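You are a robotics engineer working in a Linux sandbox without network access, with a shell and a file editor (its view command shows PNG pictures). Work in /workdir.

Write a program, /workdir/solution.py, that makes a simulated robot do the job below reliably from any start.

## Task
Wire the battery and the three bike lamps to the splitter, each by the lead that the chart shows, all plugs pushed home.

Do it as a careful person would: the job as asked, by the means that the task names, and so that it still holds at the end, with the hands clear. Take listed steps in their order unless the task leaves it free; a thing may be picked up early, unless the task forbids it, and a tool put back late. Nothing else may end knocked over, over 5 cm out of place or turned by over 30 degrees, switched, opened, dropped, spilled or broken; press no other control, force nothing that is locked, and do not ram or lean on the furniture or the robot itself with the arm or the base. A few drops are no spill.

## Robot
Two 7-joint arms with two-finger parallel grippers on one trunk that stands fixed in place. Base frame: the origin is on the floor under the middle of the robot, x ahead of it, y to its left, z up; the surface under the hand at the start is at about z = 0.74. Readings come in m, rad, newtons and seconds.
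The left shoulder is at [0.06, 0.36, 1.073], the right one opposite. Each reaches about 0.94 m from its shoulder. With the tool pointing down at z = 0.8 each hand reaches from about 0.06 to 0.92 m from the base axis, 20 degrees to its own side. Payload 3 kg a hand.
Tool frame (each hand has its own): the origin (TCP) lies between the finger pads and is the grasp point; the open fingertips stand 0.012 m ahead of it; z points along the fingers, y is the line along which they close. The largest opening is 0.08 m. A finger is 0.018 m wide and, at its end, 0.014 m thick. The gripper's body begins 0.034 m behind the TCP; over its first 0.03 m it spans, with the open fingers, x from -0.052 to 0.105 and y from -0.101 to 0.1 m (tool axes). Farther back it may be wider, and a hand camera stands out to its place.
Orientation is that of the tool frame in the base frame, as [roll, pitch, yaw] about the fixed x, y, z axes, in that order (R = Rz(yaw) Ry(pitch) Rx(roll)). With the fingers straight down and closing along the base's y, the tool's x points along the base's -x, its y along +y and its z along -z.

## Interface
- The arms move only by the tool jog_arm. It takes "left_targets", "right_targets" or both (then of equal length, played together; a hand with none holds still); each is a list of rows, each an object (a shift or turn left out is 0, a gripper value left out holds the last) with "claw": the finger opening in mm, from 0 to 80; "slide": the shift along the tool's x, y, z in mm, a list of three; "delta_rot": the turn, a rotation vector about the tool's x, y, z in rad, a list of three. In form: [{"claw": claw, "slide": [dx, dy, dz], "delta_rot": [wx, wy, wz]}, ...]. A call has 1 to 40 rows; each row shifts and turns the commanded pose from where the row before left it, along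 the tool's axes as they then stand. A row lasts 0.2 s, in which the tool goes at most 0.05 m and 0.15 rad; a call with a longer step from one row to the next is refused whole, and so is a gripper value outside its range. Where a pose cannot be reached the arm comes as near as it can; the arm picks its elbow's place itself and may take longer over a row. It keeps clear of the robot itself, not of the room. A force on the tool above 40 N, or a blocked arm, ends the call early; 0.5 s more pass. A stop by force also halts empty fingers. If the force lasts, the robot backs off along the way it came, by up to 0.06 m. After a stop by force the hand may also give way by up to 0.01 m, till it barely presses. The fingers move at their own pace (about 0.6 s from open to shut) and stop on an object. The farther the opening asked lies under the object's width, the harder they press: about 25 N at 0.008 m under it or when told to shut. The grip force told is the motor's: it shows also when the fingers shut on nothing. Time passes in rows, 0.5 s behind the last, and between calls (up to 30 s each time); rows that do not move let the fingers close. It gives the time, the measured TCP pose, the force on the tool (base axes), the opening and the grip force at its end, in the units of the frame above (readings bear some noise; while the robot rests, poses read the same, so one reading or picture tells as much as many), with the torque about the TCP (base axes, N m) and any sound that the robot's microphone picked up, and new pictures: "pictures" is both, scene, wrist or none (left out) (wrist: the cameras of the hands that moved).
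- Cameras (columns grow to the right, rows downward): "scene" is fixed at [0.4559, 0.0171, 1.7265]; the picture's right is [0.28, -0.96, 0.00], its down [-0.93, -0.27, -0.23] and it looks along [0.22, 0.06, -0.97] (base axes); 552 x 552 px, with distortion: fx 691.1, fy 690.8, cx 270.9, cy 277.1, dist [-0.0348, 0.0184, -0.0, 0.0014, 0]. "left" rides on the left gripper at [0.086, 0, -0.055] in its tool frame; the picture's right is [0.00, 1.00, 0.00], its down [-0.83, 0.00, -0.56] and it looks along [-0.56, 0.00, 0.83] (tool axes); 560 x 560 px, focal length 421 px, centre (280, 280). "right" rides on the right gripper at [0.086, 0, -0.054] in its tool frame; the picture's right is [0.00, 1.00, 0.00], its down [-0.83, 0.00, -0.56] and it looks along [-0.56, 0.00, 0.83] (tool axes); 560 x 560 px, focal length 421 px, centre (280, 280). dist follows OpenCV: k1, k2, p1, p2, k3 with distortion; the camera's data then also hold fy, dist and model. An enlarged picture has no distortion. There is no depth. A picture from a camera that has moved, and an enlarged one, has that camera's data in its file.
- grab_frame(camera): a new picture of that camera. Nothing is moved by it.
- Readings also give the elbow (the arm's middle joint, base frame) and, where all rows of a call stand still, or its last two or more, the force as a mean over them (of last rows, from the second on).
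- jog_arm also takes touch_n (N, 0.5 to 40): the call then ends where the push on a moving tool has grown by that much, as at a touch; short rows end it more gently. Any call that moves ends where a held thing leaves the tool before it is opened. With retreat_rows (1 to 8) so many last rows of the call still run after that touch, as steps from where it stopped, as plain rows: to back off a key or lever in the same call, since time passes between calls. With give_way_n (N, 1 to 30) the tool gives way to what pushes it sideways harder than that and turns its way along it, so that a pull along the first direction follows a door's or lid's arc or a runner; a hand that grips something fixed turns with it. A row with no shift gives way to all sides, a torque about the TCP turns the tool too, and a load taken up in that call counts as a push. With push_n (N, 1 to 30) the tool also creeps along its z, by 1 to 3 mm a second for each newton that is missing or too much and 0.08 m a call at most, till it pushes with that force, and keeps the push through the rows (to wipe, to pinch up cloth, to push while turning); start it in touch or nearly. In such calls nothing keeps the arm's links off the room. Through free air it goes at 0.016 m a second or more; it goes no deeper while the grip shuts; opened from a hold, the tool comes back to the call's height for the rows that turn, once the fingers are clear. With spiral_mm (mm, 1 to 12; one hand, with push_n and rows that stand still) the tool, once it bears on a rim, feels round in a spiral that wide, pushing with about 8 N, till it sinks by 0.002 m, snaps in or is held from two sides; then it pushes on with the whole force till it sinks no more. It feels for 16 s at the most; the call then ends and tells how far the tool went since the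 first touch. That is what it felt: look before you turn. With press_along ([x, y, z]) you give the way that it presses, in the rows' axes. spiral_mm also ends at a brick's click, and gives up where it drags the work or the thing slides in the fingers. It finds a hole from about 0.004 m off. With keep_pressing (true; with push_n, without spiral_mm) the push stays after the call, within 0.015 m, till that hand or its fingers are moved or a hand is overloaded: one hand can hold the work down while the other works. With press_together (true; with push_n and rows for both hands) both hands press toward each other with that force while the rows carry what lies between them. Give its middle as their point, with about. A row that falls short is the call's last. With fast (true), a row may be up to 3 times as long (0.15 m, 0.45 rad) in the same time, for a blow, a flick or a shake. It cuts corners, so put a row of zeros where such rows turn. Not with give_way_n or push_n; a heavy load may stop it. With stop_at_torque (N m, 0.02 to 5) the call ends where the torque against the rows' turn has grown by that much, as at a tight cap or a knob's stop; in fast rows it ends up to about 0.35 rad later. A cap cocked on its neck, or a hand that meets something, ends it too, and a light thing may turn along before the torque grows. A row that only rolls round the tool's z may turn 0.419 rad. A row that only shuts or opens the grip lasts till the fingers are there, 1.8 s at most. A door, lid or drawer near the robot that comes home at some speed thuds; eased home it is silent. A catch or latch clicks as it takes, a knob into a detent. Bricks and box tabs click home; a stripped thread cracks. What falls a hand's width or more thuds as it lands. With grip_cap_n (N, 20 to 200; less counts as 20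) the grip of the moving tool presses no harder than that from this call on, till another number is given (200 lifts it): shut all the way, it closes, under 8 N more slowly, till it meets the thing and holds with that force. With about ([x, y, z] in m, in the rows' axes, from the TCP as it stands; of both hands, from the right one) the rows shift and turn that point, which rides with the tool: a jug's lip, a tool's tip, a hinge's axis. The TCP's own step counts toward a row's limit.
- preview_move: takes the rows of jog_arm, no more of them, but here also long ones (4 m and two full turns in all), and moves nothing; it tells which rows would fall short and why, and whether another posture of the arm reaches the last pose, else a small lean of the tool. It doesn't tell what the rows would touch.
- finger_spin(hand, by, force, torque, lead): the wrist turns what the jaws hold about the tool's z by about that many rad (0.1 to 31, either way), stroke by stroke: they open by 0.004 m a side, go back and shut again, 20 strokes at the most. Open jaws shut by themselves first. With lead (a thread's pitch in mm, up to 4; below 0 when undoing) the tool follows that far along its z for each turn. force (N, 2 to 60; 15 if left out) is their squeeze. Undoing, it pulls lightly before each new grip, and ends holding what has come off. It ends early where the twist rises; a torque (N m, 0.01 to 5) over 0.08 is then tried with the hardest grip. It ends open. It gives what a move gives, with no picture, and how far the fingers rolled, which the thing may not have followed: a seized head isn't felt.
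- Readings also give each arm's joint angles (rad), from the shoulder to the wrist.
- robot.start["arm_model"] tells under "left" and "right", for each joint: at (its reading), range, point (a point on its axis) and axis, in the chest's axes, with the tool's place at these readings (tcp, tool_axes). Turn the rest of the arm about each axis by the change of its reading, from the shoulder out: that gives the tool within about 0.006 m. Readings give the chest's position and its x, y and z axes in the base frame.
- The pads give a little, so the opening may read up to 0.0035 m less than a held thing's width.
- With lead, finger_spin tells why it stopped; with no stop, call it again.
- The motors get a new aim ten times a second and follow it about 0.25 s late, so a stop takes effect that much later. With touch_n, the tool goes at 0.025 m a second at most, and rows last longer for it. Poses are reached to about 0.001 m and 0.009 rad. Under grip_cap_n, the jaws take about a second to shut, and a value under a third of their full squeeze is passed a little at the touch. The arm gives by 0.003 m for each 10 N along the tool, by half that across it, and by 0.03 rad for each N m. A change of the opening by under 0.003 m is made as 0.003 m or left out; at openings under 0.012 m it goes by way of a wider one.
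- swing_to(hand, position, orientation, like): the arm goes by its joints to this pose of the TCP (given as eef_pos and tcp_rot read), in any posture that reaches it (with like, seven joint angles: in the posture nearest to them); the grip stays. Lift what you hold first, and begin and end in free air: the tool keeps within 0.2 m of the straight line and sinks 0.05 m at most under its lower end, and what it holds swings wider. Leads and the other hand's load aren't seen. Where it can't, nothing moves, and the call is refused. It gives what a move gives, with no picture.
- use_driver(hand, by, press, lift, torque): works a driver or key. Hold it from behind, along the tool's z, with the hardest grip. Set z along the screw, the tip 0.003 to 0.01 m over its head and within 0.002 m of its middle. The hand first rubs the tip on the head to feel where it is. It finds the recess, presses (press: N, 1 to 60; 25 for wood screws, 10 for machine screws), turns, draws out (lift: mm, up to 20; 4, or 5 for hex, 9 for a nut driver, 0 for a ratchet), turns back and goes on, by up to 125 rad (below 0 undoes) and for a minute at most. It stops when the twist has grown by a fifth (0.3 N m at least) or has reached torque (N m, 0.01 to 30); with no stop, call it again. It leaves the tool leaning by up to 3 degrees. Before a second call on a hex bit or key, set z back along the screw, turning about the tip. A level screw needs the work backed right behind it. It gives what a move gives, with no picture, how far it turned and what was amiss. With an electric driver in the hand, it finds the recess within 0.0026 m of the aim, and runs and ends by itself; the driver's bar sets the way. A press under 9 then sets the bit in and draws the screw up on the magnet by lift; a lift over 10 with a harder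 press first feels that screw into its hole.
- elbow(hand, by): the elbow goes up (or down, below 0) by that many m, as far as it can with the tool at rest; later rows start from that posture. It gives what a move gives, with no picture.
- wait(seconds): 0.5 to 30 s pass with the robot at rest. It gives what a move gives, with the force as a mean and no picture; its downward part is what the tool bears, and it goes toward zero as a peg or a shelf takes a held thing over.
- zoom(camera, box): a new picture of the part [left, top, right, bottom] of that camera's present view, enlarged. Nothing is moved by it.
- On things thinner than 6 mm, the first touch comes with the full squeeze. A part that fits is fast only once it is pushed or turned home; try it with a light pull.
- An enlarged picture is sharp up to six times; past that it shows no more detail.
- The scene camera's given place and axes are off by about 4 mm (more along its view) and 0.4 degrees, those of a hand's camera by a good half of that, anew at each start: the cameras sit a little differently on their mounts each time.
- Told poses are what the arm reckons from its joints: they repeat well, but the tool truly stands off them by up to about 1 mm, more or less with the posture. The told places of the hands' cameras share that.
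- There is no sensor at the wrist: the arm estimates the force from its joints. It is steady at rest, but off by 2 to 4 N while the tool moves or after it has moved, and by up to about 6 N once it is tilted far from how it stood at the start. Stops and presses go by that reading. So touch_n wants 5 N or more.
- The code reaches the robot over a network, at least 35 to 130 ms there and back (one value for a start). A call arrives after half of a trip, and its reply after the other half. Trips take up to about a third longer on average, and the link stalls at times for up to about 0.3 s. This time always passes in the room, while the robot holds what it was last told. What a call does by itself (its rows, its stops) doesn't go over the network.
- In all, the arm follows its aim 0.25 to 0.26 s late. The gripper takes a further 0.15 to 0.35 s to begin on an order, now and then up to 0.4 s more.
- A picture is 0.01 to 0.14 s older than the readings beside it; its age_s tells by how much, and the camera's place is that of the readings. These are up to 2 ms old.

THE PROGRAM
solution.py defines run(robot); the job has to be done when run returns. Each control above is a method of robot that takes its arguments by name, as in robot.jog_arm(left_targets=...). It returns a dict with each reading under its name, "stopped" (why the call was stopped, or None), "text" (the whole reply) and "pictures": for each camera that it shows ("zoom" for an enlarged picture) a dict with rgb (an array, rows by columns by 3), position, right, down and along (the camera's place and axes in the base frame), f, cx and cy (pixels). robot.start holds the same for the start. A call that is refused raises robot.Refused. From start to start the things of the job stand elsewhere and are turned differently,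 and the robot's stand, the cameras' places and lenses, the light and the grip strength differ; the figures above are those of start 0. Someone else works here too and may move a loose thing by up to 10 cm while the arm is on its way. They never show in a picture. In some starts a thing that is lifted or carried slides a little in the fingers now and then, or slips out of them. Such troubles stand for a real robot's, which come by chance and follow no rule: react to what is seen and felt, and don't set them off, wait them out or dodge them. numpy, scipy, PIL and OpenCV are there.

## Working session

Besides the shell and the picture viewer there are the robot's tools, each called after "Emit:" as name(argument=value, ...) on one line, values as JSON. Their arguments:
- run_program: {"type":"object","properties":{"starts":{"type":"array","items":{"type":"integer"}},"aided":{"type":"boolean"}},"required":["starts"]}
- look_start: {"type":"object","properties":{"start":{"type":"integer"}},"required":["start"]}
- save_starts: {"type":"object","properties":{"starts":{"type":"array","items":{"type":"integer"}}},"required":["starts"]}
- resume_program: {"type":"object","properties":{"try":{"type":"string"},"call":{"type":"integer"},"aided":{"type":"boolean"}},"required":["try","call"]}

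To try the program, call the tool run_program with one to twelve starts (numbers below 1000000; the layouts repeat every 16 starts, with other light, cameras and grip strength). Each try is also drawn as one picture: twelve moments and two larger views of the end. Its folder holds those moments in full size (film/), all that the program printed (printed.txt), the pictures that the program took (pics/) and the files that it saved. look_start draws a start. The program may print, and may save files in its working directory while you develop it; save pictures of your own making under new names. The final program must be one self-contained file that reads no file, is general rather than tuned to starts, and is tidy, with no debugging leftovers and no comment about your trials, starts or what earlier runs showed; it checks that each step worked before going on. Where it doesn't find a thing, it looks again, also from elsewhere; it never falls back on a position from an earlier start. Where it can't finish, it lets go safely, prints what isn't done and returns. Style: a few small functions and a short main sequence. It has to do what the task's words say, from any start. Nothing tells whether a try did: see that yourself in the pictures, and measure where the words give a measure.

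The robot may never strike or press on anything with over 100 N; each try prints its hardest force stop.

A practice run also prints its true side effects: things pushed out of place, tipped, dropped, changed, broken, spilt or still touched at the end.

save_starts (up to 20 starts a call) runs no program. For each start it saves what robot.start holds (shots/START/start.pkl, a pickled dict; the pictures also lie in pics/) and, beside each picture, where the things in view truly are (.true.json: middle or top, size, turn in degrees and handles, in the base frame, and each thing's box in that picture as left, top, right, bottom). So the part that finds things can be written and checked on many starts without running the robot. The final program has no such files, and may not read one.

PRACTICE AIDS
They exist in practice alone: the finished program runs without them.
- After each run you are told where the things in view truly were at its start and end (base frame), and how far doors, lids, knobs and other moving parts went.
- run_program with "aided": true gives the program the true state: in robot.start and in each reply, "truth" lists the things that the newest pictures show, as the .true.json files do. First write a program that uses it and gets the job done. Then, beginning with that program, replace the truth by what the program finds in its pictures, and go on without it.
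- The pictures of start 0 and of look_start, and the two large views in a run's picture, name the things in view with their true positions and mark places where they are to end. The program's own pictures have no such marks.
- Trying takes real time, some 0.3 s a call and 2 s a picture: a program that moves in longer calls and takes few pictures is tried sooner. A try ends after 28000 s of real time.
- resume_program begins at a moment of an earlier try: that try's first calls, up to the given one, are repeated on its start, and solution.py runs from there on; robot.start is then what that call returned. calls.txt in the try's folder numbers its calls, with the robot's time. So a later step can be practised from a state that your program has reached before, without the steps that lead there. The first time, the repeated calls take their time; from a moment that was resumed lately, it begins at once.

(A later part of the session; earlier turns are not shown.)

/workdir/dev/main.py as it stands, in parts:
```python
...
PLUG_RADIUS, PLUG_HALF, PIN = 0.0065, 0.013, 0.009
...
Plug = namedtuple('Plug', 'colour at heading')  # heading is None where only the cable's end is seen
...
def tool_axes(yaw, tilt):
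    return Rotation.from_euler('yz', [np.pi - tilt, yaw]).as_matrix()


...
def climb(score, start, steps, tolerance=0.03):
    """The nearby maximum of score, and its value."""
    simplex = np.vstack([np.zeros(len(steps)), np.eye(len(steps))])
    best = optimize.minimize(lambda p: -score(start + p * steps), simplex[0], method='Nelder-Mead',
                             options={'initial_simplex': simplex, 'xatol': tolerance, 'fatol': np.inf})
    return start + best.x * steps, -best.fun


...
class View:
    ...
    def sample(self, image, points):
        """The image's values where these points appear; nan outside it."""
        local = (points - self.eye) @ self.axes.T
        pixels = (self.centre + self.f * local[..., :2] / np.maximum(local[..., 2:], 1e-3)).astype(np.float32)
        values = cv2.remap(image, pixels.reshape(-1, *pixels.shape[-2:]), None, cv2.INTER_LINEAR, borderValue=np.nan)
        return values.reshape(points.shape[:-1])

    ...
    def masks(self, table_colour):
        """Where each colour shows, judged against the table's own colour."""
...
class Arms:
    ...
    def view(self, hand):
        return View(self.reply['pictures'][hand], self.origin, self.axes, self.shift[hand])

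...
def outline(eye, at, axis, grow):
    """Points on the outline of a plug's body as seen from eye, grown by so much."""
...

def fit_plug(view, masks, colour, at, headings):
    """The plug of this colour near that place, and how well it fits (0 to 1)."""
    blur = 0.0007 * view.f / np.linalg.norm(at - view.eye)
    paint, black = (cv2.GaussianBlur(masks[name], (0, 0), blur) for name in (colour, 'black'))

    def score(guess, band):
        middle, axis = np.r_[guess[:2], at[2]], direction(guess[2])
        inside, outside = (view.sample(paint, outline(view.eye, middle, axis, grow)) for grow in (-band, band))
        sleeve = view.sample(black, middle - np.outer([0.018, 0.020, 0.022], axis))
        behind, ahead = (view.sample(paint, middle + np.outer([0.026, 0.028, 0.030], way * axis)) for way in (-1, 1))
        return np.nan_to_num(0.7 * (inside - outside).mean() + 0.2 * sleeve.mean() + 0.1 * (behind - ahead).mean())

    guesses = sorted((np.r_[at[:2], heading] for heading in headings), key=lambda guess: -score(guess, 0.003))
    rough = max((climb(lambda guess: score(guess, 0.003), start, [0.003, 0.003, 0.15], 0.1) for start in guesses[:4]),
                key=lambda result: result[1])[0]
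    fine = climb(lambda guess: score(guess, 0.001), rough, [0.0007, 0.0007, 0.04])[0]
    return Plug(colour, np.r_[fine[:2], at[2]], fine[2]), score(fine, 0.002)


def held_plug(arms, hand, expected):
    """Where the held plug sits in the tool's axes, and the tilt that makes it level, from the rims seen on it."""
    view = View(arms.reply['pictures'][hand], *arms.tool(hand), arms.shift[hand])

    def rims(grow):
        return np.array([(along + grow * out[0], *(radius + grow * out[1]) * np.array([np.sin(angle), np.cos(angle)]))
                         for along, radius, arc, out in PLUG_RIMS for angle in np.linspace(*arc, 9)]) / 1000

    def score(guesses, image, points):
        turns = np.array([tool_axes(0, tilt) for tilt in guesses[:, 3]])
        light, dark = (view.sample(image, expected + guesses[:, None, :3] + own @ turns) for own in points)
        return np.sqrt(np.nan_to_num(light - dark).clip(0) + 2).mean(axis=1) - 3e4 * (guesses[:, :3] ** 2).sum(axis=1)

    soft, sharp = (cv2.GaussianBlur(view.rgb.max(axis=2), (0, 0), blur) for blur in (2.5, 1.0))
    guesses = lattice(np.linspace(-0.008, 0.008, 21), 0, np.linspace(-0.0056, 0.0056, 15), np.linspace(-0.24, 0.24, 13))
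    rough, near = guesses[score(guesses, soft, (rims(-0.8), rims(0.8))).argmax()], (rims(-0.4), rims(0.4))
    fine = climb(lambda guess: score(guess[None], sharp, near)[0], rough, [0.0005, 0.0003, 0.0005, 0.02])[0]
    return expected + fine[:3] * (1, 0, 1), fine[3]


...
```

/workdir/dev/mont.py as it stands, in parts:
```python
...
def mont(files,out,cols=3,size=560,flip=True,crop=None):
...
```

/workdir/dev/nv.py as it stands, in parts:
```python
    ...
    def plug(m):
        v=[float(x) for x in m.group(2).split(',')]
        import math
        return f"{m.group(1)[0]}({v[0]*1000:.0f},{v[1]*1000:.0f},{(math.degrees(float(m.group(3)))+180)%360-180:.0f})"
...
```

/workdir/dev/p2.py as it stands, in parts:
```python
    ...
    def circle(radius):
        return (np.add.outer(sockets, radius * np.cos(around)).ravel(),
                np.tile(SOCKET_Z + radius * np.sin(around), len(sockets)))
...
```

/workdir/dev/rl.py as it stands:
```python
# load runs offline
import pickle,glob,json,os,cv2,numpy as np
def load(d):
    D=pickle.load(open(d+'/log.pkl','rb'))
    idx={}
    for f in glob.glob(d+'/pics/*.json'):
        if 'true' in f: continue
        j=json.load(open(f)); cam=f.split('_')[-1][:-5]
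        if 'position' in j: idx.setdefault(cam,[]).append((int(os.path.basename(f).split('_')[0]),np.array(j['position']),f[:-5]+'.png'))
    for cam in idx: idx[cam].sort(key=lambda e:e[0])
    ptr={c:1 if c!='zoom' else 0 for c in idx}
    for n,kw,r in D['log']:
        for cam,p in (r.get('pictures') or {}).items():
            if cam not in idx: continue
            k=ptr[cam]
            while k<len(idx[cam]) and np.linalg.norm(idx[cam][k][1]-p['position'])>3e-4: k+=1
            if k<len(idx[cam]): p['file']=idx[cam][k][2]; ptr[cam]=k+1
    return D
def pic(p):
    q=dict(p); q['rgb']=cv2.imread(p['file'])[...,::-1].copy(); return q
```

View /tmp/m.png

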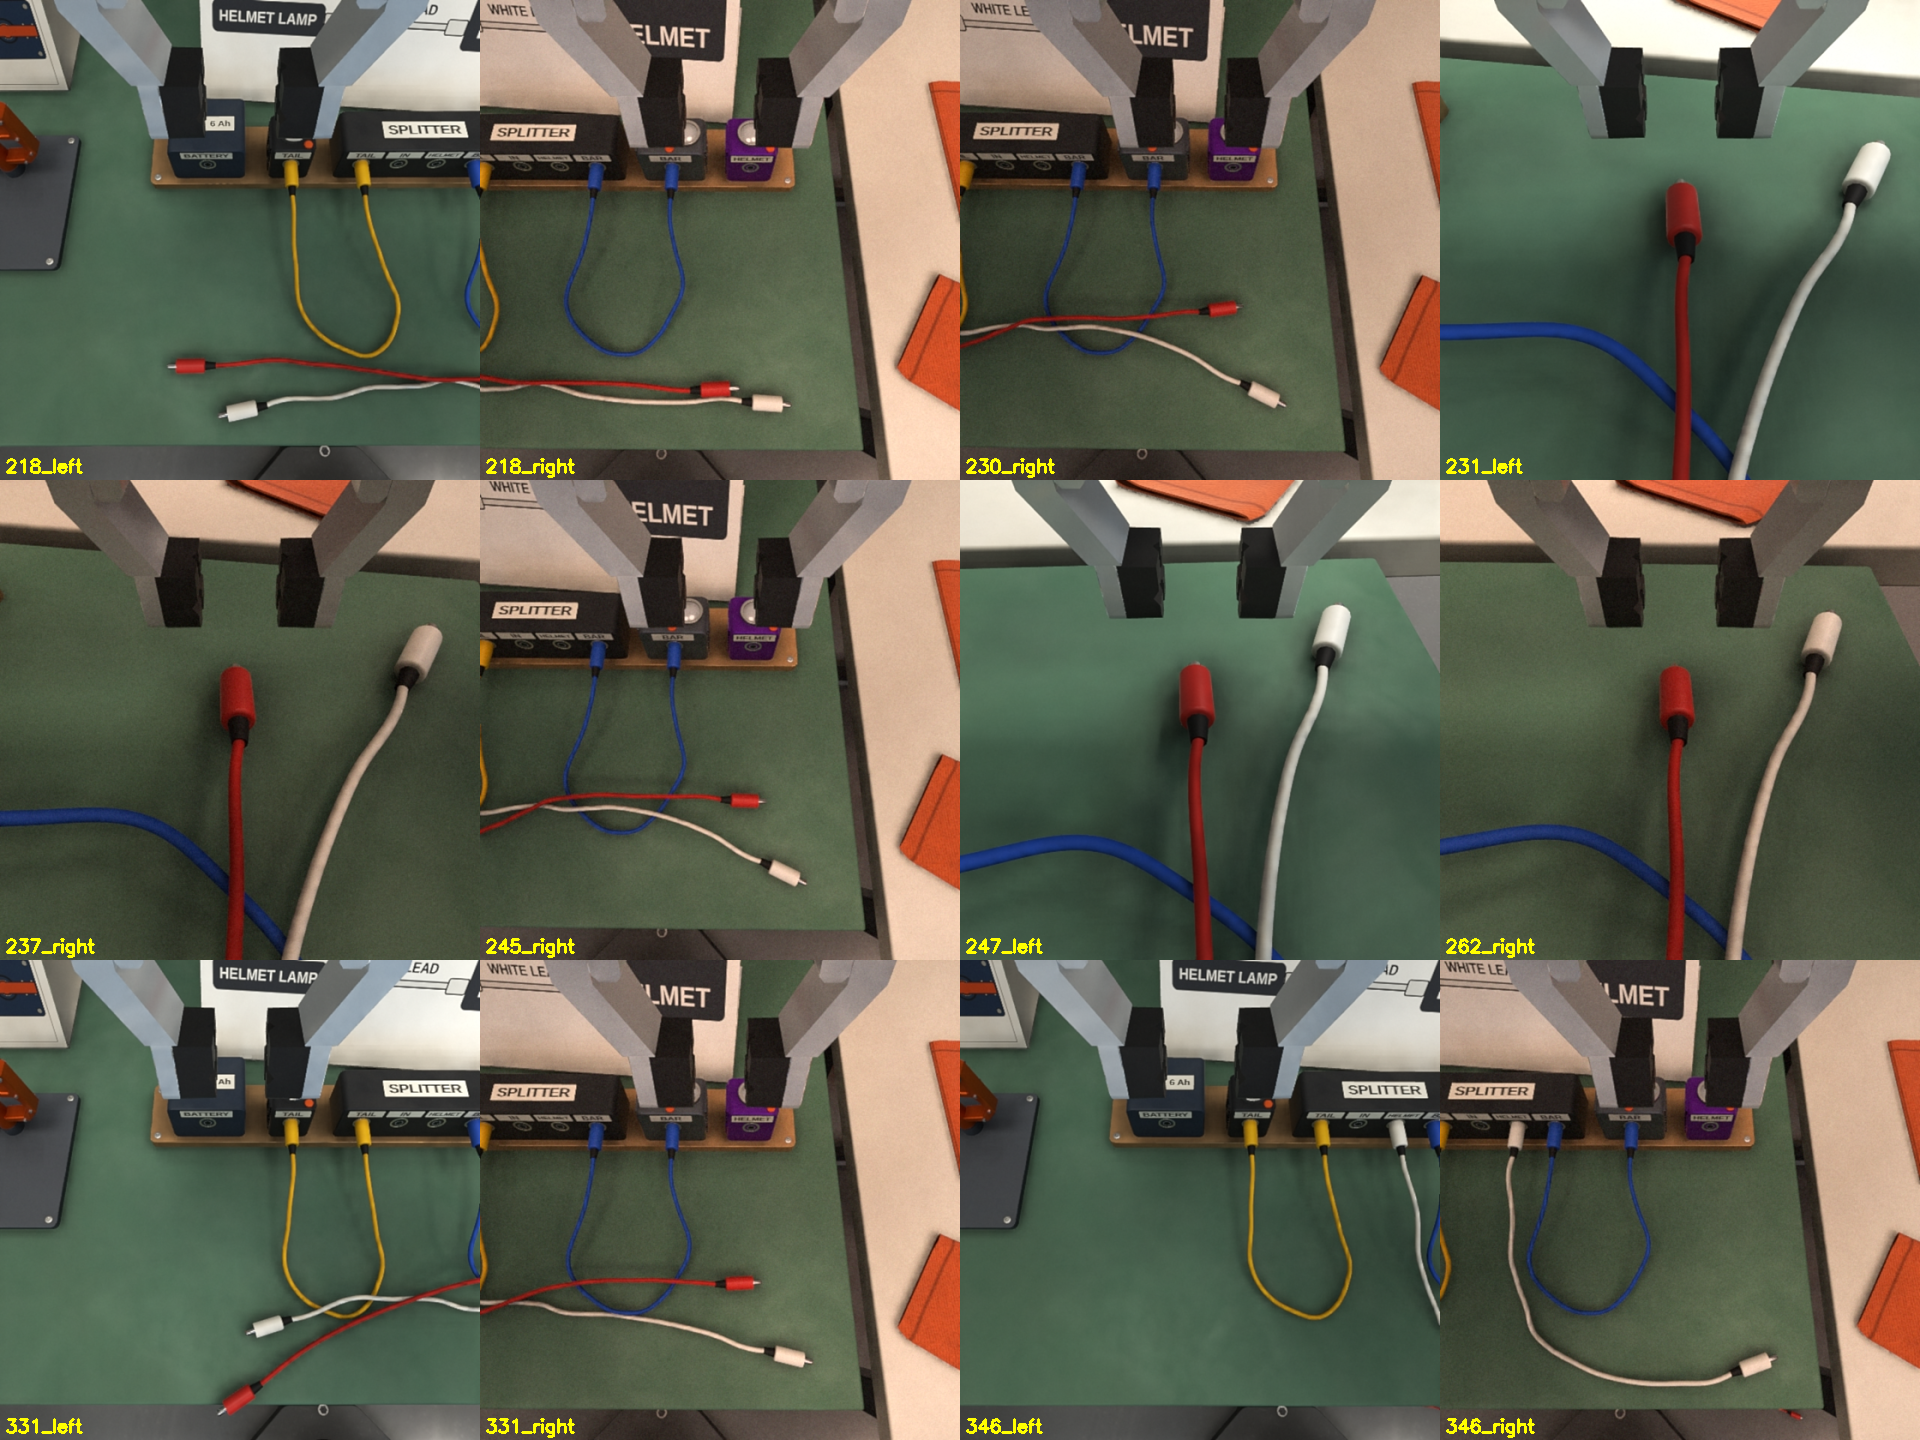

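```bash
cd /workdir; cat > dev/hov.py <<'EOF'
# offline: replay hover pictures of runs through fit_plug
import sys,re,glob; sys.path.insert(0,'dev')
import rl,numpy as np,cv2,mont
def load_src(p='dev/main.py'):
    G={}; exec(open(p).read(),G); return G
COL={'r':'red','y':'yellow','b':'blue','w':'white'}
def hovers(d):
    D=rl.load(d); L=D['log']; out=[]; mv=None
    for line in open(d+'/notes.txt'):
        m=re.match(r'\[\d+s #(\d+)\] move (\w+) (\w) c=\S+ (\w)\((-?\d+),(-?\d+),(-?\d+)\)',line)
        if m: mv=m
        h=re.match(r'\[\d+s #(\d+)\] hover',line)
        if h and mv:
            hand='left' if mv.group(3)=='L' else 'right'; p=L[int(h.group(1))-1][2]['pictures'][hand]
            if 'file' in p: out.append((D,int(h.group(1)),hand,COL[mv.group(4)],np.array([int(mv.group(5)),int(mv.group(6)),6.5])/1000,np.radians(int(mv.group(7))),p))
    return out
def view_of(G,D,hand,p):
    v=G['View'](rl.pic(p),D['origin'],D['axes'],D['shift'][hand]); return v,v.masks(D['table_colour'][hand])
def draw(G,v,masks,colour,plug):
    im=v.rgb[...,::-1].astype(np.uint8).copy(); mk=np.zeros_like(im); mk[masks[colour]>0]=(0,0,255); mk[masks['black']>0]=(255,120,0)
    pts=G['outline'](v.eye,plug.at,G['direction'](plug.heading),0); loc=(pts-v.eye)@v.axes.T; px=v.centre+v.f*loc[:,:2]/loc[:,2:]
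    c=px.mean(0).astype(int); o=[]
    for a in (im,mk):
        for q in px: cv2.circle(a,tuple(np.round(q).astype(int)),1,(0,255,0),-1)
        o.append(a[max(c[1]-90,0):c[1]+70,max(c[0]-50,0):c[0]+50])
    return np.hstack(o)
if __name__=='__main__':
    G=load_src(); ims=[]
    for D,n,hand,colour,at,heading,p in hovers(sys.argv[1]):
        if n in map(int,sys.argv[2:]):
            v,m=view_of(G,D,hand,p); plug,score=G['fit_plug'](v,m,colour,at,[heading]); print(n,colour,(plug.at-at)*1000,score,D['table_colour'][hand])
            ims.append(draw(G,v,m,colour,plug))
    mont.mont(ims,'/tmp/m.png',3,600)
EOF
python dev/hov.py runs/032_start67 28 53 190 195 204 218
```

```text
28 red [ 0.86864534 -1.1325728   0.        ] 0.9190097 [68. 80. 59.]
53 red [-0.8600946 -0.3307377  0.       ] 0.9533969 [68. 91. 72.]
190 red [ 1.75144433 -6.87300369  0.        ] 0.71020085 [68. 91. 72.]
195 red [ 0.82373193 -1.83438975  0.        ] 0.7071422 [68. 80. 59.]
204 red [ 0.87583951 -2.32745323  0.        ] 0.72873265 [68. 91. 72.]
218 red [ 0.41128059 -6.54597955  0.        ] 0.72764325 [68. 80. 59.]
```

View /tmp/m.png

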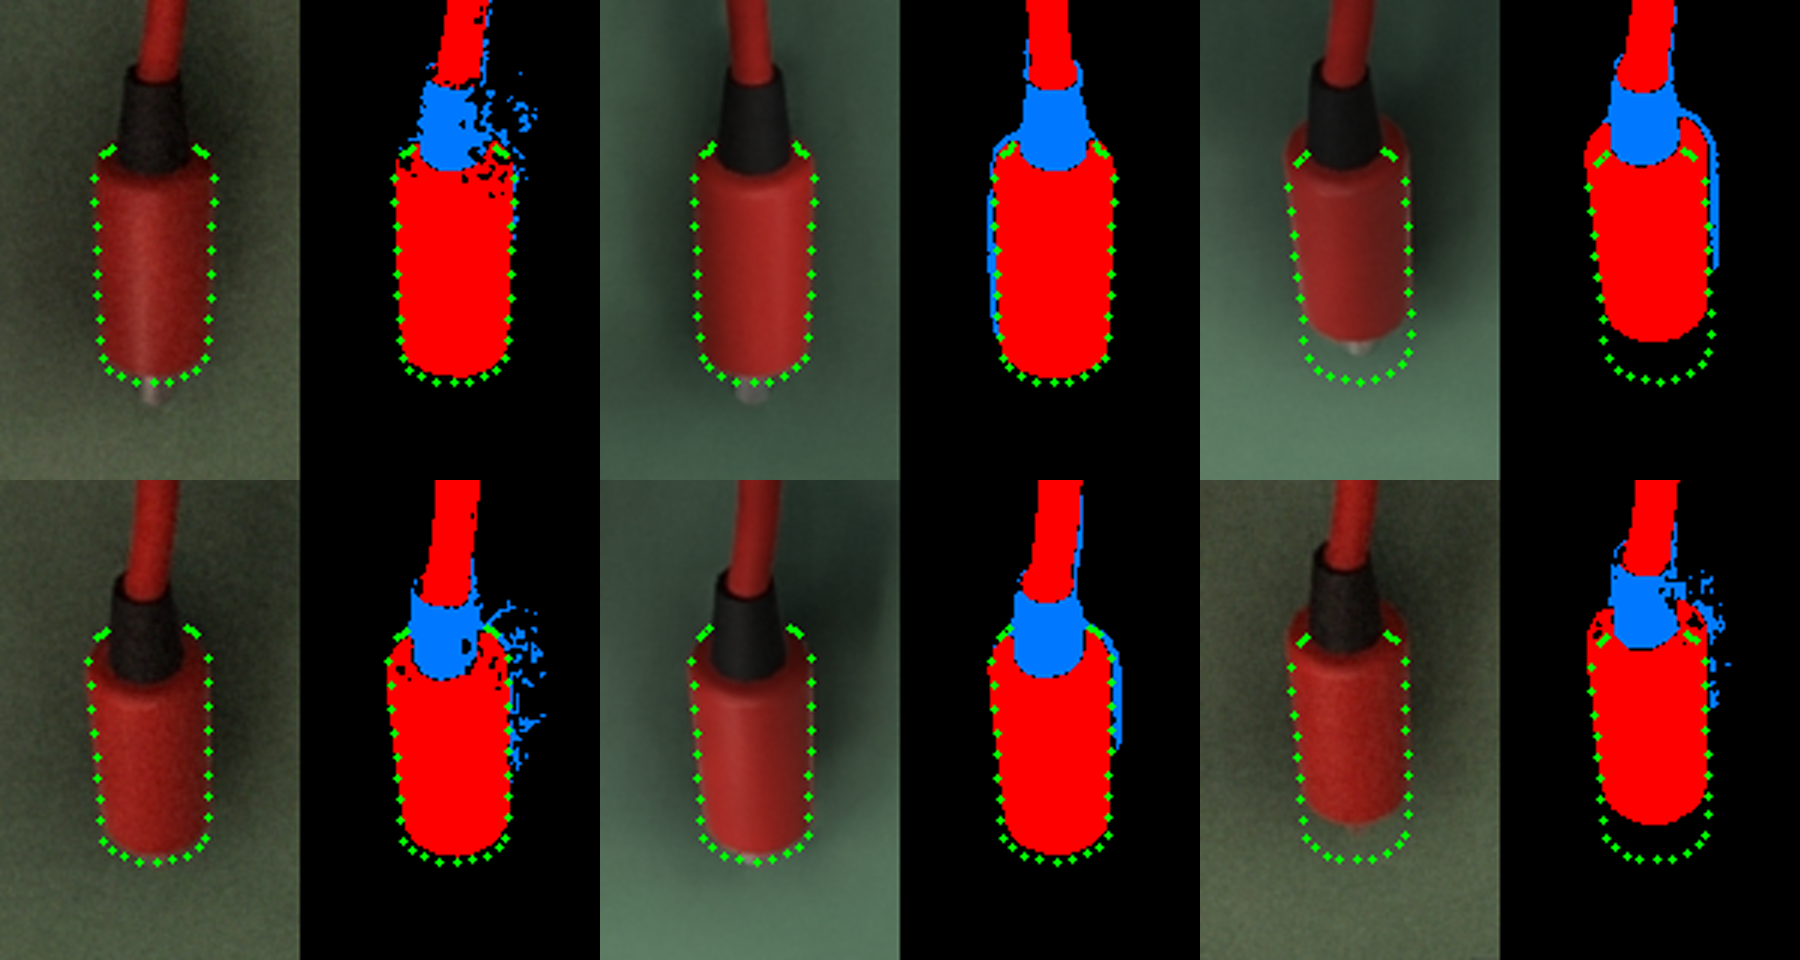

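```bash
cd /workdir; python - <<'EOF'
import glob,re
for d in sorted(glob.glob('runs/0*')):
    try: lines=open(d+'/notes.txt').read().split('\n')
    except: continue
    if int(d[5:8])<8: continue
    blocks=[];cur=None
    for l in lines:
        if '] move ' in l: cur=[l]; blocks.append(cur)
        elif cur is not None: cur.append(l)
    for b in blocks:
        if 'plug' in b[0].split()[3]:
            t=' '.join(b); a=re.search(r'above (\S+)',t); g=re.search(r'gap (\S+)',t); tr=re.search(r'trouble ([^\[]*)',t); h=re.search(r'hover (\[.*?\]) (\S+) (\S+)',t)
            if (a and float(a.group(1))>0.0009) or (tr and 'FAKE' not in tr.group(1) and 'did not go' not in tr.group(1) and d!='runs/032_start67'):
                print(d[5:],b[0][:75],'| above',a and a.group(1),'gap',g and g.group(1),h and h.groups(),tr and tr.group(1)[:40])
EOF
```

```text
010_start4 [9s #3] move carry_plug R c=-0.22 y(-178,-242,-97) at(-178,-240,-97) to(-23 | above 0.0000 gap 0.0201 ('[ 0.8 -1. ]', '-0.4808', '0.9353') the grip missed 
010_start4 [237s #102] move carry_plug R c=0.04 b(-139,-133,-140) at(-138,-131,210) to | above 0.0035 gap 0.0112 ('[-0.6 -1. ]', '0.1947', '0.9595') None
010_start4 [286s #119] move plug_in R c=-0.04 b(-128,71,122) at(-127,70,122) to(0,-57) | above 0.0000 gap 0.0115 ('[-1.1  1.3]', '0.7139', '0.9526') the right hand fell short 
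010_start4 [331s #137] move plug_in R c=-0.04 b(-124,-43,4) at(-126,-43,4) to(0,-57) | above 0.0000 gap 0.0118 ('[1.3 0.1]', '0.5071', '0.9318') the right hand fell short 
010_start4 [393s #164] move plug_in R c=-0.04 b(-147,230,90) at(-147,228,90) to(0,-57) | above 0.0000 gap 0.0118 ('[-0.5  1. ]', '0.7822', '0.9472') the right hand fell short 
010_start4 [437s #183] move plug_in R c=0.02 b(-127,-52,-5) at(-129,-51,-5) to(0,-57) | above 0.0003 gap 0.0118 ('[ 2.5 -0.2]', '-0.4274', '0.9453') the right hand fell short 
010_start4 [518s #219] move plug_in R c=0.02 b(-149,228,91) at(-149,226,91) to(0,-57) | above 0.0001 gap 0.0118 ('[-1.1  1. ]', '0.8668', '0.9346') the right hand fell short 
010_start4 [561s #236] move plug_in R c=-0.04 r(-166,-231,-83) at(-166,-229,-83) to(0, | above 0.0002 gap 0.0118 ('[ 0.7 -1.5]', '-0.3242', '0.9451') the right hand fell short 
010_start4 [600s #252] move plug_in L c=-0.04 r(-166,168,85) at(-166,166,85) to(0,212) | above 0.0003 gap 0.0115 ('[-0.3  1. ]', '0.2691', '0.9434') the left hand fell short 
010_start4 [644s #270] move plug_in L c=-0.04 r(-128,227,29) at(-129,226,29) to(0,212) | above 0.0000 gap 0.0118 ('[ 0.5 -0.1]', '-0.5667', '0.9420') the left hand fell short 
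010_start4 [704s #296] move plug_in L c=-0.04 r(-151,206,64) at(-152,205,64) to(0,212) | above 0.0001 gap 0.0115 ('[0.3 0.6]', '-1.2659', '0.9394') the left hand fell short 
010_start4 [743s #313] move plug_in L c=0.02 r(-129,230,33) at(-131,229,33) to(0,212) | above 0.0001 gap 0.0118 ('[ 0.8 -0.1]', '-1.0806', '0.9489') the left hand fell short 
010_start4 [822s #348] move plug_in R c=-0.04 w(-199,227,87) at(-199,225,87) to(0,-19) | above 0.0001 gap 0.0118 ('[-0.2  0.3]', '-1.3309', '0.9423') the right hand fell short 
010_start4 [864s #366] move carry_plug R c=0.06 w(-125,-18,-12) at(-127,-18,-12) to(-1 | above 0.0063 gap None ('[ 3.3 -1.1]', '1.2211', '0.9236') the fingers came down on something 
010_start4 [876s #373] move carry_plug R c=0.10 w(-125,-18,-12) at(-127,-18,-12) to(-1 | above 0.0040 gap 0.0115 ('[ 2.8 -0.9]', '0.2674', '0.9256') None
010_start4 [899s #384] move plug_in R c=-0.04 w(-146,159,60) at(-147,158,60) to(0,-19) | above 0.0000 gap 0.0118 ('[0.1 0.6]', '0.4101', '0.9286') the right hand fell short 
010_start4 [988s #425] move plug_in R c=-0.04 w(-116,-215,-35) at(-118,-214,-35) to(0, | above 0.0001 gap 0.0115 ('[ 4.5 -2.6]', '-0.1403', '0.8203') the right hand fell short 
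010_start5 [248s #98] move plug_in L c=-0.04 b(-122,241,88) at(-122,239,88) to(0,-57) | above -0.0003 gap 0.0118 ('[1.5 2. ]', '0.4380', '0.9498') the left hand fell short 
010_start5 [293s #116] move plug_in L c=-0.04 b(-127,-64,-7) at(-129,-64,-7) to(0,-57) | above -0.0000 gap 0.0120 ('[2.4 1.3]', '0.2644', '0.9257') the left hand fell short 
010_start5 [331s #132] move plug_in R c=-0.04 b(-119,-176,-81) at(-119,-174,-81) to(0, | above -0.0005 gap 0.0120 ('[-0.2 -0.8]', '-0.1001', '0.9465') the right hand fell short 
010_start5 [373s #150] move carry_plug R c=0.10 b(-140,-168,-62) at(-141,-167,-62) to( | above 0.0036 gap 0.0114 ('[ 1.5 -0.2]', '0.5564', '0.9467') None
010_start5 [394s #161] move plug_in R c=-0.04 b(-196,-233,-88) at(-196,-231,-88) to(0, | above 0.0004 gap 0.0118 ('[ 0.8 -0.7]', '0.2309', '0.9590') the right hand fell short 
010_start5 [436s #179] move carry_plug R c=0.13 b(-132,-163,-55) at(-133,-161,-45) to( | above 0.0033 gap 0.0116 ('[ 2.1 -0.4]', '-1.0009', '0.9645') None
010_start5 [457s #190] move plug_in R c=0.02 b(-194,-247,-86) at(-194,-245,-86) to(0,- | above -0.0001 gap 0.0120 ('[1. 0.]', '-0.5035', '0.9447') the right hand fell short 
010_start5 [497s #206] move plug_in L c=-0.04 r(-156,-221,-95) at(-156,-219,-95) to(0, | above 0.0001 gap 0.0120 ('[0.5 0.4]', '-0.2994', '0.9439') the left hand fell short 
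010_start5 [540s #223] move plug_in L c=0.03 r(-123,17,12) at(-125,17,12) to(0,19) | above -0.0005 gap 0.0118 ('[-1.7  2.3]', '-0.2530', '0.9300') the left hand fell short 
010_start5 [601s #250] move plug_in L c=-0.04 r(-177,-218,-114) at(-176,-216,-114) to( | above -0.0004 gap 0.0118 ('[ 0.  -0.2]', '-0.7829', '0.9552') the left hand fell short 
010_start5 [664s #276] move plug_in L c=-0.04 r(-131,-8,18) at(-133,-9,18) to(0,19) | above -0.0006 gap 0.0120 ('[-0.1  1.8]', '0.4003', '0.9472') the left hand fell short 
010_start5 [748s #313] move plug_in L c=-0.04 w(-196,224,90) at(-196,222,90) to(0,-19) | above -0.0004 gap 0.0118 ('[0.2 2.6]', '-1.9304', '0.9523') the left hand fell short 
010_start5 [793s #330] move plug_in L c=-0.04 w(-106,-9,-22) at(-108,-9,-22) to(0,-19) | above 0.0006 gap 0.0118 ('[ 1.4 -1.6]', '5.4899', '0.7766') the left hand fell short 
010_start5 [852s #355] move plug_in L c=-0.04 w(-147,204,86) at(-147,202,86) to(0,-19) | above 0.0002 gap 0.0120 ('[1.  3.1]', '-0.1521', '0.9556') the left hand fell short 
010_start5 [897s #372] move plug_in L c=0.02 w(-125,-16,-29) at(-127,-15,-29) to(0,-19 | above None gap None ('[ 6.3 -3.1]', '9.4710', '0.7493') the plug is no longer there 
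010_start5 [907s #376] move carry_plug L c=0.07 w(-125,-16,-29) at(-127,-15,-29) to(-1 | above None gap None ('[ 6.3 -3.8]', '9.8540', '0.7614') the plug is no longer there 
010_start5 [915s #380] move plug_in L c=0.08 w(-125,-16,-28) at(-127,-15,-28) to(0,-19 | above None gap None ('[ 6.  -3.3]', '9.4187', '0.7301') the plug is no longer there 
010_start5 [923s #384] move carry_plug L c=0.13 w(-126,-16,-29) at(-128,-15,-29) to(-1 | above None gap None ('[ 7.1 -2.8]', '10.3261', '0.7338') the plug is no longer there 
010_start5 [932s #388] move plug_in L c=-0.04 y(-233,-225,-96) at(-233,-223,-96) to(0, | above -0.0007 gap 0.0120 ('[ 0.6 -0.7]', '1.1855', '0.9358') the left hand fell short 
010_start5 [978s #406] move plug_in L c=-0.04 y(-125,64,16) at(-127,64,16) to(0,57) | above -0.0006 gap 0.0118 ('[0.1 1.6]', '-0.9890', '0.8626') the left hand fell short 
010_start5 [1042s #434] move plug_in L c=-0.04 y(-193,-202,-88) at(-193,-200,-88) to(0 | above -0.0004 gap 0.0118 ('[-0.2 -0.3]', '-0.2978', '0.9216') the left hand fell short 
010_start5 [1150s #476] move plug_in L c=-0.04 y(-206,-157,-28) at(-208,-156,-28) to(0 | above -0.0002 gap 0.0120 ('[1.5 0.9]', '0.3806', '0.9321') the left hand fell short 
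010_start5 [1226s #506] move plug_in L c=-0.04 r(-177,-263,-53) at(-178,-261,-53) to(0 | above -0.0005 gap 0.0120 ('[2.  0.1]', '-0.1855', '0.9532') the left hand fell short 
010_start5 [1272s #524] move plug_in L c=0.03 r(-138,40,52) at(-139,39,52) to(0,19) | above 0.0008 gap 0.0116 ('[0.5 1.7]', '-0.9175', '0.9452') the left hand fell short 
010_start5 [1341s #554] move plug_in L c=0.02 r(-202,-162,-64) at(-203,-160,-64) to(0, | above -0.0003 gap 0.0116 ('[2.2 0.4]', '-0.5859', '0.9669') the left hand fell short 
010_start5 [1434s #591] move plug_in L c=0.06 r(-187,34,-145) at(-185,35,-145) to(0,19 | above -0.0000 gap 0.0118 ('[-0.   0.9]', '-1.5272', '0.9397') the left hand fell short 
010_start5 [1502s #620] move plug_in L c=-0.04 y(-219,-42,-27) at(-220,-41,-27) to(0,5 | above 0.0003 gap 0.0118 ('[ 3.7 -1.4]', '-2.4101', '0.9879') the left hand fell short 
010_start5 [1652s #680] move plug_in L c=0.08 r(-150,20,18) at(-152,19,18) to(0,19) | above -0.0002 gap 0.0120 ('[-0.5  1.8]', '-0.0201', '0.9270') the left hand fell short 
010_start5 [1738s #720] move plug_in L c=-0.04 r(-151,-203,-88) at(-151,-201,-88) to(0 | above -0.0002 gap 0.0120 ('[ 1.2 -1.1]', '1.1614', '0.9471') the left hand fell short 
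010_start5 [1806s #749] move plug_in L c=0.02 r(-142,-202,-81) at(-143,-200,-81) to(0, | above -0.0004 gap 0.0120 ('[ 0.8 -0.5]', '-0.3481', '0.9242') the left hand fell short 
010_start6 [454s #192] move plug_in L c=-0.04 b(-119,227,89) at(-119,225,89) to(0,-57) | above -0.0005 gap 0.0118 ('[-1.8 -1.8]', '0.1843', '0.9392') the left hand fell short 
010_start6 [499s #210] move plug_in R c=-0.04 b(-127,-62,-11) at(-129,-61,-11) to(0,-5 | above -0.0001 gap 0.0121 ('[ 1.  -0.5]', '-0.3247', '0.9369') the right hand fell short 
010_start6 [534s #226] move plug_in R c=-0.04 b(-130,-185,-80) at(-130,-183,-80) to(0, | above -0.0004 gap 0.0121 ('[ 0.1 -1.7]', '-0.0661', '0.9383') the right hand fell short 
010_start6 [598s #253] move plug_in R c=-0.04 b(-199,-245,-87) at(-199,-243,-87) to(0, | above -0.0005 gap 0.0118 ('[ 0.8 -4.8]', '-0.2701', '0.9868') the right hand fell short 
010_start6 [673s #280] move plug_in R c=-0.04 r(-198,-303,-90) at(-198,-301,-90) to(0, | above -0.0003 gap 0.0118 ('[-0.2 -1.1]', '0.3264', '0.9486') the right hand fell short 
010_start6 [744s #307] move plug_in R c=-0.04 r(-148,-198,-87) at(-148,-196,-87) to(0, | above 0.0000 gap 0.0121 ('[ 0.4 -2.4]', '-0.8026', '0.9292') the right hand fell short 
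010_start6 [830s #343] move plug_in R c=0.02 r(-149,-201,-90) at(-149,-199,-90) to(0,1 | above 0.0008 gap 0.0118 ('[ 0.1 -1.9]', '0.2317', '0.9211') the right hand fell short 
010_start6 [876s #361] move plug_in R c=0.05 r(-126,18,17) at(-128,17,17) to(0,19) | above -0.0008 gap 0.0118 ('[ 0.2 -0.5]', '0.2685', '0.9428') the right hand fell short 
010_start6 [937s #387] move carry_plug R c=0.07 y(-210,-173,-99) at(-209,-171,-99) to( | above 0.0031 gap 0.0115 ('[-0.1 -1.5]', '0.1238', '0.9186') None
010_start6 [961s #398] move plug_in R c=-0.04 y(-186,-228,-88) at(-186,-226,-88) to(0, | above 0.0000 gap 0.0118 ('[-0.1 -2. ]', '-0.6610', '0.9176') the right hand fell short 
010_start6 [1005s #416] move plug_in L c=0.02 y(-127,62,26) at(-129,61,26) to(0,57) | above -0.0004 gap 0.0118 ('[-1.  -1.7]', '0.1379', '0.9066') the left hand fell short 
010_start7 [30s #13] move carry_plug L c=-0.20 r(-99,133,39) at(-101,132,39) to(-231,1 | above 0.0023 gap 0.0115 ('[-0.3  1.2]', '1.0163', '0.9238') None
010_start7 [394s #165] move plug_in R c=-0.04 b(-100,212,-41) at(-102,213,-41) to(0,-5 | above 0.0002 gap 0.0115 ('[1.5 1.6]', '-0.5550', '0.9471') the right hand fell short 
010_start7 [495s #207] move carry_plug L c=0.03 b(-147,-58,-0) at(-149,-58,-0) to(-146 | above 0.0017 gap 0.0115 ('[-1.7 -0.1]', '0.7616', '0.8595') None
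010_start7 [579s #244] move plug_in R c=-0.04 w(-100,175,15) at(-102,175,15) to(0,-19) | above -0.0006 gap 0.0117 ('[0.  1.6]', '-0.7111', '0.9376') the right hand fell short 
010_start7 [648s #271] move plug_in R c=-0.04 w(-94,135,25) at(-95,134,25) to(0,-19) | above -0.0007 gap 0.0118 ('[-0.   1.8]', '0.3936', '0.9455') the right hand fell short 
010_start7 [690s #288] move plug_in R c=-0.04 w(-115,-50,-53) at(-116,-48,-53) to(0,-1 | above 0.0001 gap 0.0118 ('[-0.3  0.1]', '-0.3479', '0.9631') the right hand fell short 
010_start7 [744s #312] move carry_plug R c=0.07 y(-204,-173,-86) at(-204,-171,-86) to( | above 0.0020 gap 0.0115 ('[-1.2 -0.1]', '0.1954', '0.9168') None
010_start7 [857s #362] move plug_in R c=0.02 y(-149,-204,-78) at(-149,-202,-78) to(0,5 | above -0.0000 gap 0.0115 ('[-1.   0.4]', '-0.9666', '0.9128') the right hand fell short 
010_start7 [899s #380] move carry_plug R c=0.13 y(-138,73,58) at(-139,71,58) to(-150,- | above None gap None ('[ 2.7 10.8]', '-0.8575', '0.9402') the plug is no longer there 
010_start7 [923s #391] move plug_in R c=-0.04 r(-230,-219,-81) at(-231,-217,-81) to(0, | above 0.0002 gap 0.0115 ('[-1.3 -0.5]', '0.3511', '0.9387') the right hand fell short 
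010_start7 [961s #407] move plug_in L c=-0.04 r(-240,178,71) at(-240,176,71) to(0,212) | above None gap None None the left hand fell short 
010_start7 [970s #411] move carry_plug L c=0.00 r(-239,179,71) at(-240,177,71) to(-147 | above None gap None None the left hand fell short 
010_start7 [978s #415] move plug_in L c=0.02 r(-240,179,72) at(-240,177,72) to(0,212) | above None gap None None the left hand fell short 
010_start7 [986s #419] move carry_plug L c=0.06 r(-240,178,71) at(-240,176,71) to(-147 | above None gap None None the left hand fell short 
010_start7 [994s #423] move plug_in L c=0.08 r(-240,178,71) at(-240,177,71) to(0,212) | above None gap None None the left hand fell short 
010_start7 [1011s #431] move carry_plug L c=0.12 r(-240,178,72) at(-240,177,72) to(-14 | above None gap None None the left hand fell short 
010_start7 [1020s #435] move plug_in R c=-0.04 b(-165,179,35) at(-166,178,35) to(0,-57 | above -0.0009 gap 0.0117 ('[0.5 1.5]', '-0.2370', '0.9416') the right hand fell short 
010_start7 [1113s #476] move plug_in R c=-0.04 b(-144,196,71) at(-145,194,71) to(0,-57 | above -0.0013 gap 0.0118 ('[0.5 1.8]', '-0.5801', '0.9475') the right hand fell short 
010_start7 [1247s #529] move plug_in R c=-0.04 w(-170,-132,-81) at(-170,-130,-81) to(0 | above -0.0003 gap 0.0118 ('[-1.  -0.5]', '1.3509', '0.9716') the right hand fell short 
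010_start7 [1290s #547] move plug_in R c=-0.04 w(-132,-246,-54) at(-133,-244,-54) to(0 | above -0.0004 gap 0.0118 ('[-1.1  0.8]', '-0.5350', '0.9736') the right hand fell short 
010_start7 [1332s #565] move plug_in R c=0.02 w(-145,-248,-61) at(-146,-246,-61) to(0, | above -0.0006 gap 0.0115 ('[-1.3  0.6]', '0.9308', '0.9520') the right hand fell short 
010_start7 [1443s #615] move plug_in R c=-0.04 w(-131,-220,-68) at(-132,-218,-68) to(0 | above -0.0006 gap 0.0118 ('[-1.4  0.7]', '1.0311', '0.9636') the right hand fell short 
010_start7 [1485s #633] move plug_in R c=0.08 w(-145,-240,-62) at(-146,-238,-62) to(0, | above -0.0003 gap 0.0115 ('[-1.3  0.1]', '0.9968', '0.9649') the right hand fell short 
010_start7 [1527s #651] move plug_in R c=-0.04 y(-130,127,68) at(-131,125,68) to(0,57) | above 0.0005 gap 0.0115 ('[0.  0.9]', '-1.3808', '0.9284') the right hand fell short 
010_start7 [1595s #680] move plug_in R c=-0.04 y(-144,-141,-86) at(-144,-139,-86) to(0 | above -0.0000 gap 0.0115 ('[-1.5 -1.2]', '-1.4944', '0.9824') the right hand fell short 
010_start7 [1641s #699] move plug_in R c=-0.04 y(-124,53,-4) at(-126,53,-4) to(0,57) | above -0.0001 gap 0.0117 ('[-0.3  1.5]', '0.6099', '0.9223') the right hand fell short 
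010_start7 [1707s #727] move plug_in R c=-0.04 y(-202,-227,-87) at(-202,-225,-87) to(0 | above -0.0000 gap 0.0115 ('[-1.7 -0.3]', '-0.5217', '0.9261') the right hand fell short 
011_start20 [454s #171] move carry_plug R c=0.03 w(-204,-186,-52) at(-205,-184,-42) to( | above 0.0010 gap 0.0115 ('[-0.6 -0.2]', '1.9691', '0.9538') None
011_start23 [32s #13] move carry_plug L c=-0.18 r(-101,135,40) at(-102,134,40) to(-232, | above 0.0014 gap 0.0118 ('[-0.3  1.2]', '0.7744', '0.9362') None
011_start24 [124s #50] move carry_plug R c=-0.06 r(-127,-240,-107) at(-127,-238,-97) to | above None gap None ('[-0.4 -0. ]', '-0.1442', '0.9499') a hand fell short 
011_start27 [351s #142] move carry_plug R c=0.09 w(-209,-174,-77) at(-210,-172,-77) to( | above 0.0025 gap 0.0115 ('[-0.3 -1.5]', '0.7440', '0.9804') None
012_start16 [424s #163] move plug_in L c=-0.04 y(-233,-178,-90) at(-233,-176,-90) to(0, | above 0.0010 gap 0.0115 ('[-1.1 -1. ]', '-0.1140', '0.9327') None
012_start18 [180s #69] move carry_plug R c=0.08 b(-137,189,101) at(-137,187,111) to(-12 | above 0.0036 gap 0.0121 ('[-1.  -0.3]', '-0.7498', '0.9542') None
012_start18 [334s #130] move plug_in L c=0.02 r(-175,172,59) at(-176,170,59) to(0,212) | above 0.0022 gap 0.0117 ('[-0.6  0.4]', '0.1800', '0.9536') None
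012_start25 [7s #3] move carry_plug R c=-0.18 y(-155,-149,-99) at(-154,-147,-99) to(-23 | above 0.0019 gap 0.0116 ('[-1.2 -0.9]', '0.1169', '0.9206') None
012_start25 [258s #104] move carry_plug L c=0.07 b(-131,186,86) at(-131,184,86) to(-122 | above 0.0022 gap 0.0116 ('[-0.8  0.6]', '-0.0024', '0.9462') None
013_start32 [395s #163] move plug_in L c=0.01 r(-163,-177,-90) at(-163,-175,-90) to(0,1 | above 0.0024 gap 0.0115 ('[-1.3 -0.5]', '-1.1611', '0.9380') None
013_start35 [268s #101] move carry_plug L c=0.09 b(-130,104,79) at(-131,102,79) to(-121 | above 0.0022 gap 0.0118 ('[-0.8  0. ]', '-1.0595', '0.9513') None
013_start35 [386s #152] move carry_plug L c=0.18 b(-124,195,87) at(-125,193,67) to(-121 | above 0.0039 gap 0.0118 ('[-1.   0.5]', '0.7242', '0.9676') None
013_start35 [598s #247] move plug_in R c=-0.04 y(-185,-293,107) at(-184,-295,107) to(0, | above None gap None ('[2.1 2.1]', '-1.8043', '0.1603') the plug is no longer there 
013_start35 [784s #329] move plug_in L c=0.21 r(-222,-244,-100) at(-222,-242,-100) to(0 | above None gap None ('[ 6.  -0.2]', '6.1193', '0.0143') the plug is no longer there 
014_start51 [292s #112] move plug_in R c=0.08 b(-131,-244,-86) at(-131,-242,-66) to(0,- | above 0.0016 gap 0.0116 ('[-0.8 -0.7]', '-0.0265', '0.9432') None
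014_start54 [244s #93] move plug_in R c=-0.01 b(-128,-175,-69) at(-129,-173,-69) to(0,- | above 0.0026 gap 0.0115 ('[-0.  -1.2]', '0.3514', '0.9481') None
023_start31346 [246s #98] move plug_in L c=-0.04 b(-121,223,87) at(-121,221,87) to(0,-57) | above 0.0010 gap 0.0115 ('[0.5 1.3]', '-0.2740', '0.9526') None
023_start31346 [347s #141] move plug_in L c=0.02 r(-173,183,46) at(-174,181,46) to(0,212) | above 0.0027 gap 0.0115 ('[1.  0.9]', '-0.2212', '0.8961') None
023_start57 [8s #3] move carry_plug R c=-0.17 y(-154,-149,-99) at(-154,-147,-99) to(-22 | above 0.0018 gap 0.0116 ('[-0.6 -2.4]', '0.2366', '0.9115') None
023_start57 [500s #215] move plug_in R c=0.04 r(-167,-183,-82) at(-167,-181,-82) to(0,1 | above 0.0020 gap 0.0116 ('[-0.3 -1.9]', '-0.1656', '0.9266') None
023_start62 [325s #132] move plug_in L c=-0.03 r(-161,184,62) at(-162,182,62) to(0,212) | above 0.0016 gap 0.0115 ('[-0.1  1.2]', '-0.2861', '0.8976') None
025_start52 [270s #112] move plug_in R c=-0.00 r(-159,-173,-100) at(-159,-171,-100) to( | above 0.0020 gap 0.0115 ('[-0.9 -1.3]', '0.3915', '0.9118') None
032_start60 [229s #89] move plug_in R c=0.00 b(-131,171,92) at(-131,169,92) to(0,-57) | above 0.0020 gap 0.0113 ('[-0.1  2.1]', '-0.5361', '0.9410') None
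032_start62 [337s #135] move plug_in L c=-0.03 r(-160,182,78) at(-161,180,78) to(0,212) | above 0.0015 gap 0.0118 ('[0.3 0.8]', '-0.3364', '0.8998') None
032_start66 [283s #113] move carry_plug L c=-0.00 r(-173,176,98) at(-173,174,98) to(-15 | above 0.0016 gap 0.0115 ('[-0.4  0.7]', '-0.6351', '0.9512') None
032_start66 [428s #175] move plug_in L c=-0.02 r(-160,181,83) at(-161,179,83) to(0,212) | above 0.0016 gap 0.0115 ('[-0.4  0.7]', '-1.2016', '0.8881') None
```

```bash
cd /workdir; cp dev/main.py dev/main_v7.py; python - <<'EOF'
s=open('dev/main.py').read()
def rep(a,b):
    global s
    assert s.count(a)==1,(s.count(a),a)
    s=s.replace(a,b)
a=s.index('def fit_plug('); b=s.index('def held_plug(')
s=s[:a]+'''def fit_plug(view, masks, colour, at, headings, pitches=(0,)):
    """The plug of this colour near that place, and how well it fits (0 to 1). Its cable may hold it nose down."""
    blur = 0.0007 * view.f / np.linalg.norm(at - view.eye)
    paint, black = (cv2.GaussianBlur(masks[name], (0, 0), blur) for name in (colour, 'black'))

    def placed(guess, pitch):
        return np.r_[guess[:2], at[2] + PLUG_HALF * np.sin(pitch)], -tool_axes(guess[2], -pitch)[:, 0]

    def score(guess, pitch, band):
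        middle, axis = placed(guess, pitch)
        inside, outside = (view.sample(paint, outline(view.eye, middle, axis, grow)) for grow in (-band, band))
        sleeve = view.sample(black, middle - np.outer([0.018, 0.020, 0.022], axis))
        behind, ahead = (view.sample(paint, middle + np.outer([0.026, 0.028, 0.030], way * axis)) for way in (-1, 1))
        return np.nan_to_num(0.7 * (inside - outside).mean() + 0.2 * sleeve.mean() + 0.1 * (behind - ahead).mean())

    def fit(pitch):
        starts = sorted((np.r_[at[:2], heading] for heading in headings), key=lambda guess: -score(guess, pitch, 0.003))
        rough = max((climb(lambda guess: score(guess, pitch, 0.003), start, [0.003, 0.003, 0.15], 0.1)
                     for start in starts[:4]), key=lambda result: result[1])[0]
        fine, sharpness = climb(lambda guess: score(guess, pitch, 0.001), rough, [0.0007, 0.0007, 0.04])
        return sharpness - 0.1 * pitch, Plug(colour, placed(fine, pitch)[0], fine[2]), score(fine, pitch, 0.002)

    return max(map(fit, pitches), key=lambda result: result[0])[1:]


'''+s[b:]
open('dev/main.py','w').write(s)
EOF
cat > /tmp/cmp.py <<'EOF'
import sys,glob; sys.path.insert(0,'dev')
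import hov,numpy as np,time
from multiprocessing import Pool
np.set_printoptions(precision=1,suppress=True)
G=hov.load_src(); G0=hov.load_src('dev/main_v7.py')
print(-G['tool_axes'](0.5,-0.2)[:,0], G['direction'](0.5))
def one(d):
    out=[]
    for D,n,hand,colour,at,heading,p in hov.hovers(d):
        v,m=hov.view_of(G,D,hand,p)
        p0,s0=G0['fit_plug'](v,m,colour,at,[heading]); t=time.process_time()
        p1,s1=G['fit_plug'](v,m,colour,at,[heading],(0,0.1,0.2,0.3,0.4)); t=time.process_time()-t
        ax=G['direction'](heading)
        out.append((d[5:],n,colour,(p0.at-at)@ax*1000,(p1.at-at)@ax*1000,np.arcsin((p1.at[2]-at[2])/0.013),s0,s1,t,np.degrees(p0.heading-heading),np.degrees(p1.heading-heading)))
    return out
ds=[d for d in sorted(glob.glob('runs/01[0-4]*')+glob.glob('runs/032*')) if glob.glob(d+'/log.pkl')]
R=sum(Pool(8).map(one,ds),[])
import pickle; pickle.dump(R,open('/tmp/R.pkl','wb'))
A=np.array([r[3:] for r in R]); print(len(A),'time',A[:,5].mean())
for p in (0,0.1,0.2,0.3,0.4):
    k=abs(A[:,2]-p)<0.01
    if k.any(): print(p,k.sum(),'old along %.1f±%.1f new %.1f±%.1f score %.2f -> %.2f'%(A[k,0].mean(),A[k,0].std(),A[k,1].mean(),A[k,1].std(),A[k,3].mean(),A[k,4].mean()))
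for r in R:
    if abs(r[3])>4.5 or abs(r[4])>4 or r[7]<0.8: print(r[0],r[1],r[2][0],'%.1f %.1f p%.1f s %.2f %.2f'%r[3:8],'h %.0f %.0f'%r[9:])
EOF
nproc; OMP_NUM_THREADS=1 python /tmp/cmp.py
```

```text
2
[ 0.9  0.5 -0.2] [0.9 0.5 0. ]
591 time 0.16322159929610833
0 9 old along 3.8±3.0 new 3.8±3.0 score 0.51 -> 0.51
0.1 498 old along 0.8±1.2 new -0.3±1.2 score 0.94 -> 0.97
0.2 66 old along 0.5±1.3 new -1.5±1.1 score 0.89 -> 0.98
0.3 15 old along 5.1±2.5 new -0.3±0.8 score 0.74 -> 0.94
0.4 3 old along 2.6±3.8 new 3.7±5.5 score 0.47 -> 0.73
010_start4 426 w 5.4 0.4 p0.2 s 0.80 0.89 h -0 1
010_start5 373 w 6.5 -0.3 p0.3 s 0.75 0.92 h 10 7
010_start5 377 w 6.8 0.5 p0.3 s 0.77 0.92 h 9 6
010_start5 381 w 6.3 -0.1 p0.3 s 0.77 0.93 h 8 5
010_start5 385 w 7.0 0.9 p0.3 s 0.77 0.92 h 10 6
010_start5 621 y 4.0 4.0 p0.0 s 0.99 0.99 h -2 -2
010_start6 254 b 5.1 5.1 p0.0 s 0.99 0.99 h -0 -0
010_start6 417 y -2.0 -4.0 p0.2 s 0.91 0.99 h 0 -0
010_start7 381 y 10.3 9.0 p0.1 s 0.94 0.97 h -1 -1
013_start32 154 b 7.0 7.0 p0.0 s 0.16 0.16 h 3 3
013_start32 218 y 8.0 11.5 p0.4 s 0.16 0.42 h 3 8
013_start35 248 y 1.2 1.2 p0.0 s 0.16 0.16 h -4 -4
013_start35 330 r -0.7 -0.7 p0.0 s 0.01 0.01 h -1 -1
013_start35 399 y 4.7 -2.1 p0.3 s 0.75 0.96 h 1 1
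013_start37 117 b 7.1 7.1 p0.0 s 0.16 0.16 h 1 1
013_start37 150 r 3.5 8.0 p0.1 s 0.18 0.16 h 2 10
013_start47 119 w 0.2 -1.1 p0.1 s 0.65 0.67 h -0 -0
013_start47 162 y 8.1 8.1 p0.0 s 0.17 0.17 h -0 -0
032_start67 190 r 7.0 -0.4 p0.3 s 0.71 0.94 h 3 1
032_start67 218 r 6.5 -0.3 p0.3 s 0.73 0.96 h 2 2
032_start67 222 r 8.8 1.2 p0.3 s 0.71 0.94 h 2 2
032_start67 236 r 6.9 -0.8 p0.3 s 0.70 0.93 h 2 1
032_start67 240 r 7.6 0.5 p0.3 s 0.73 0.95 h 3 3
```

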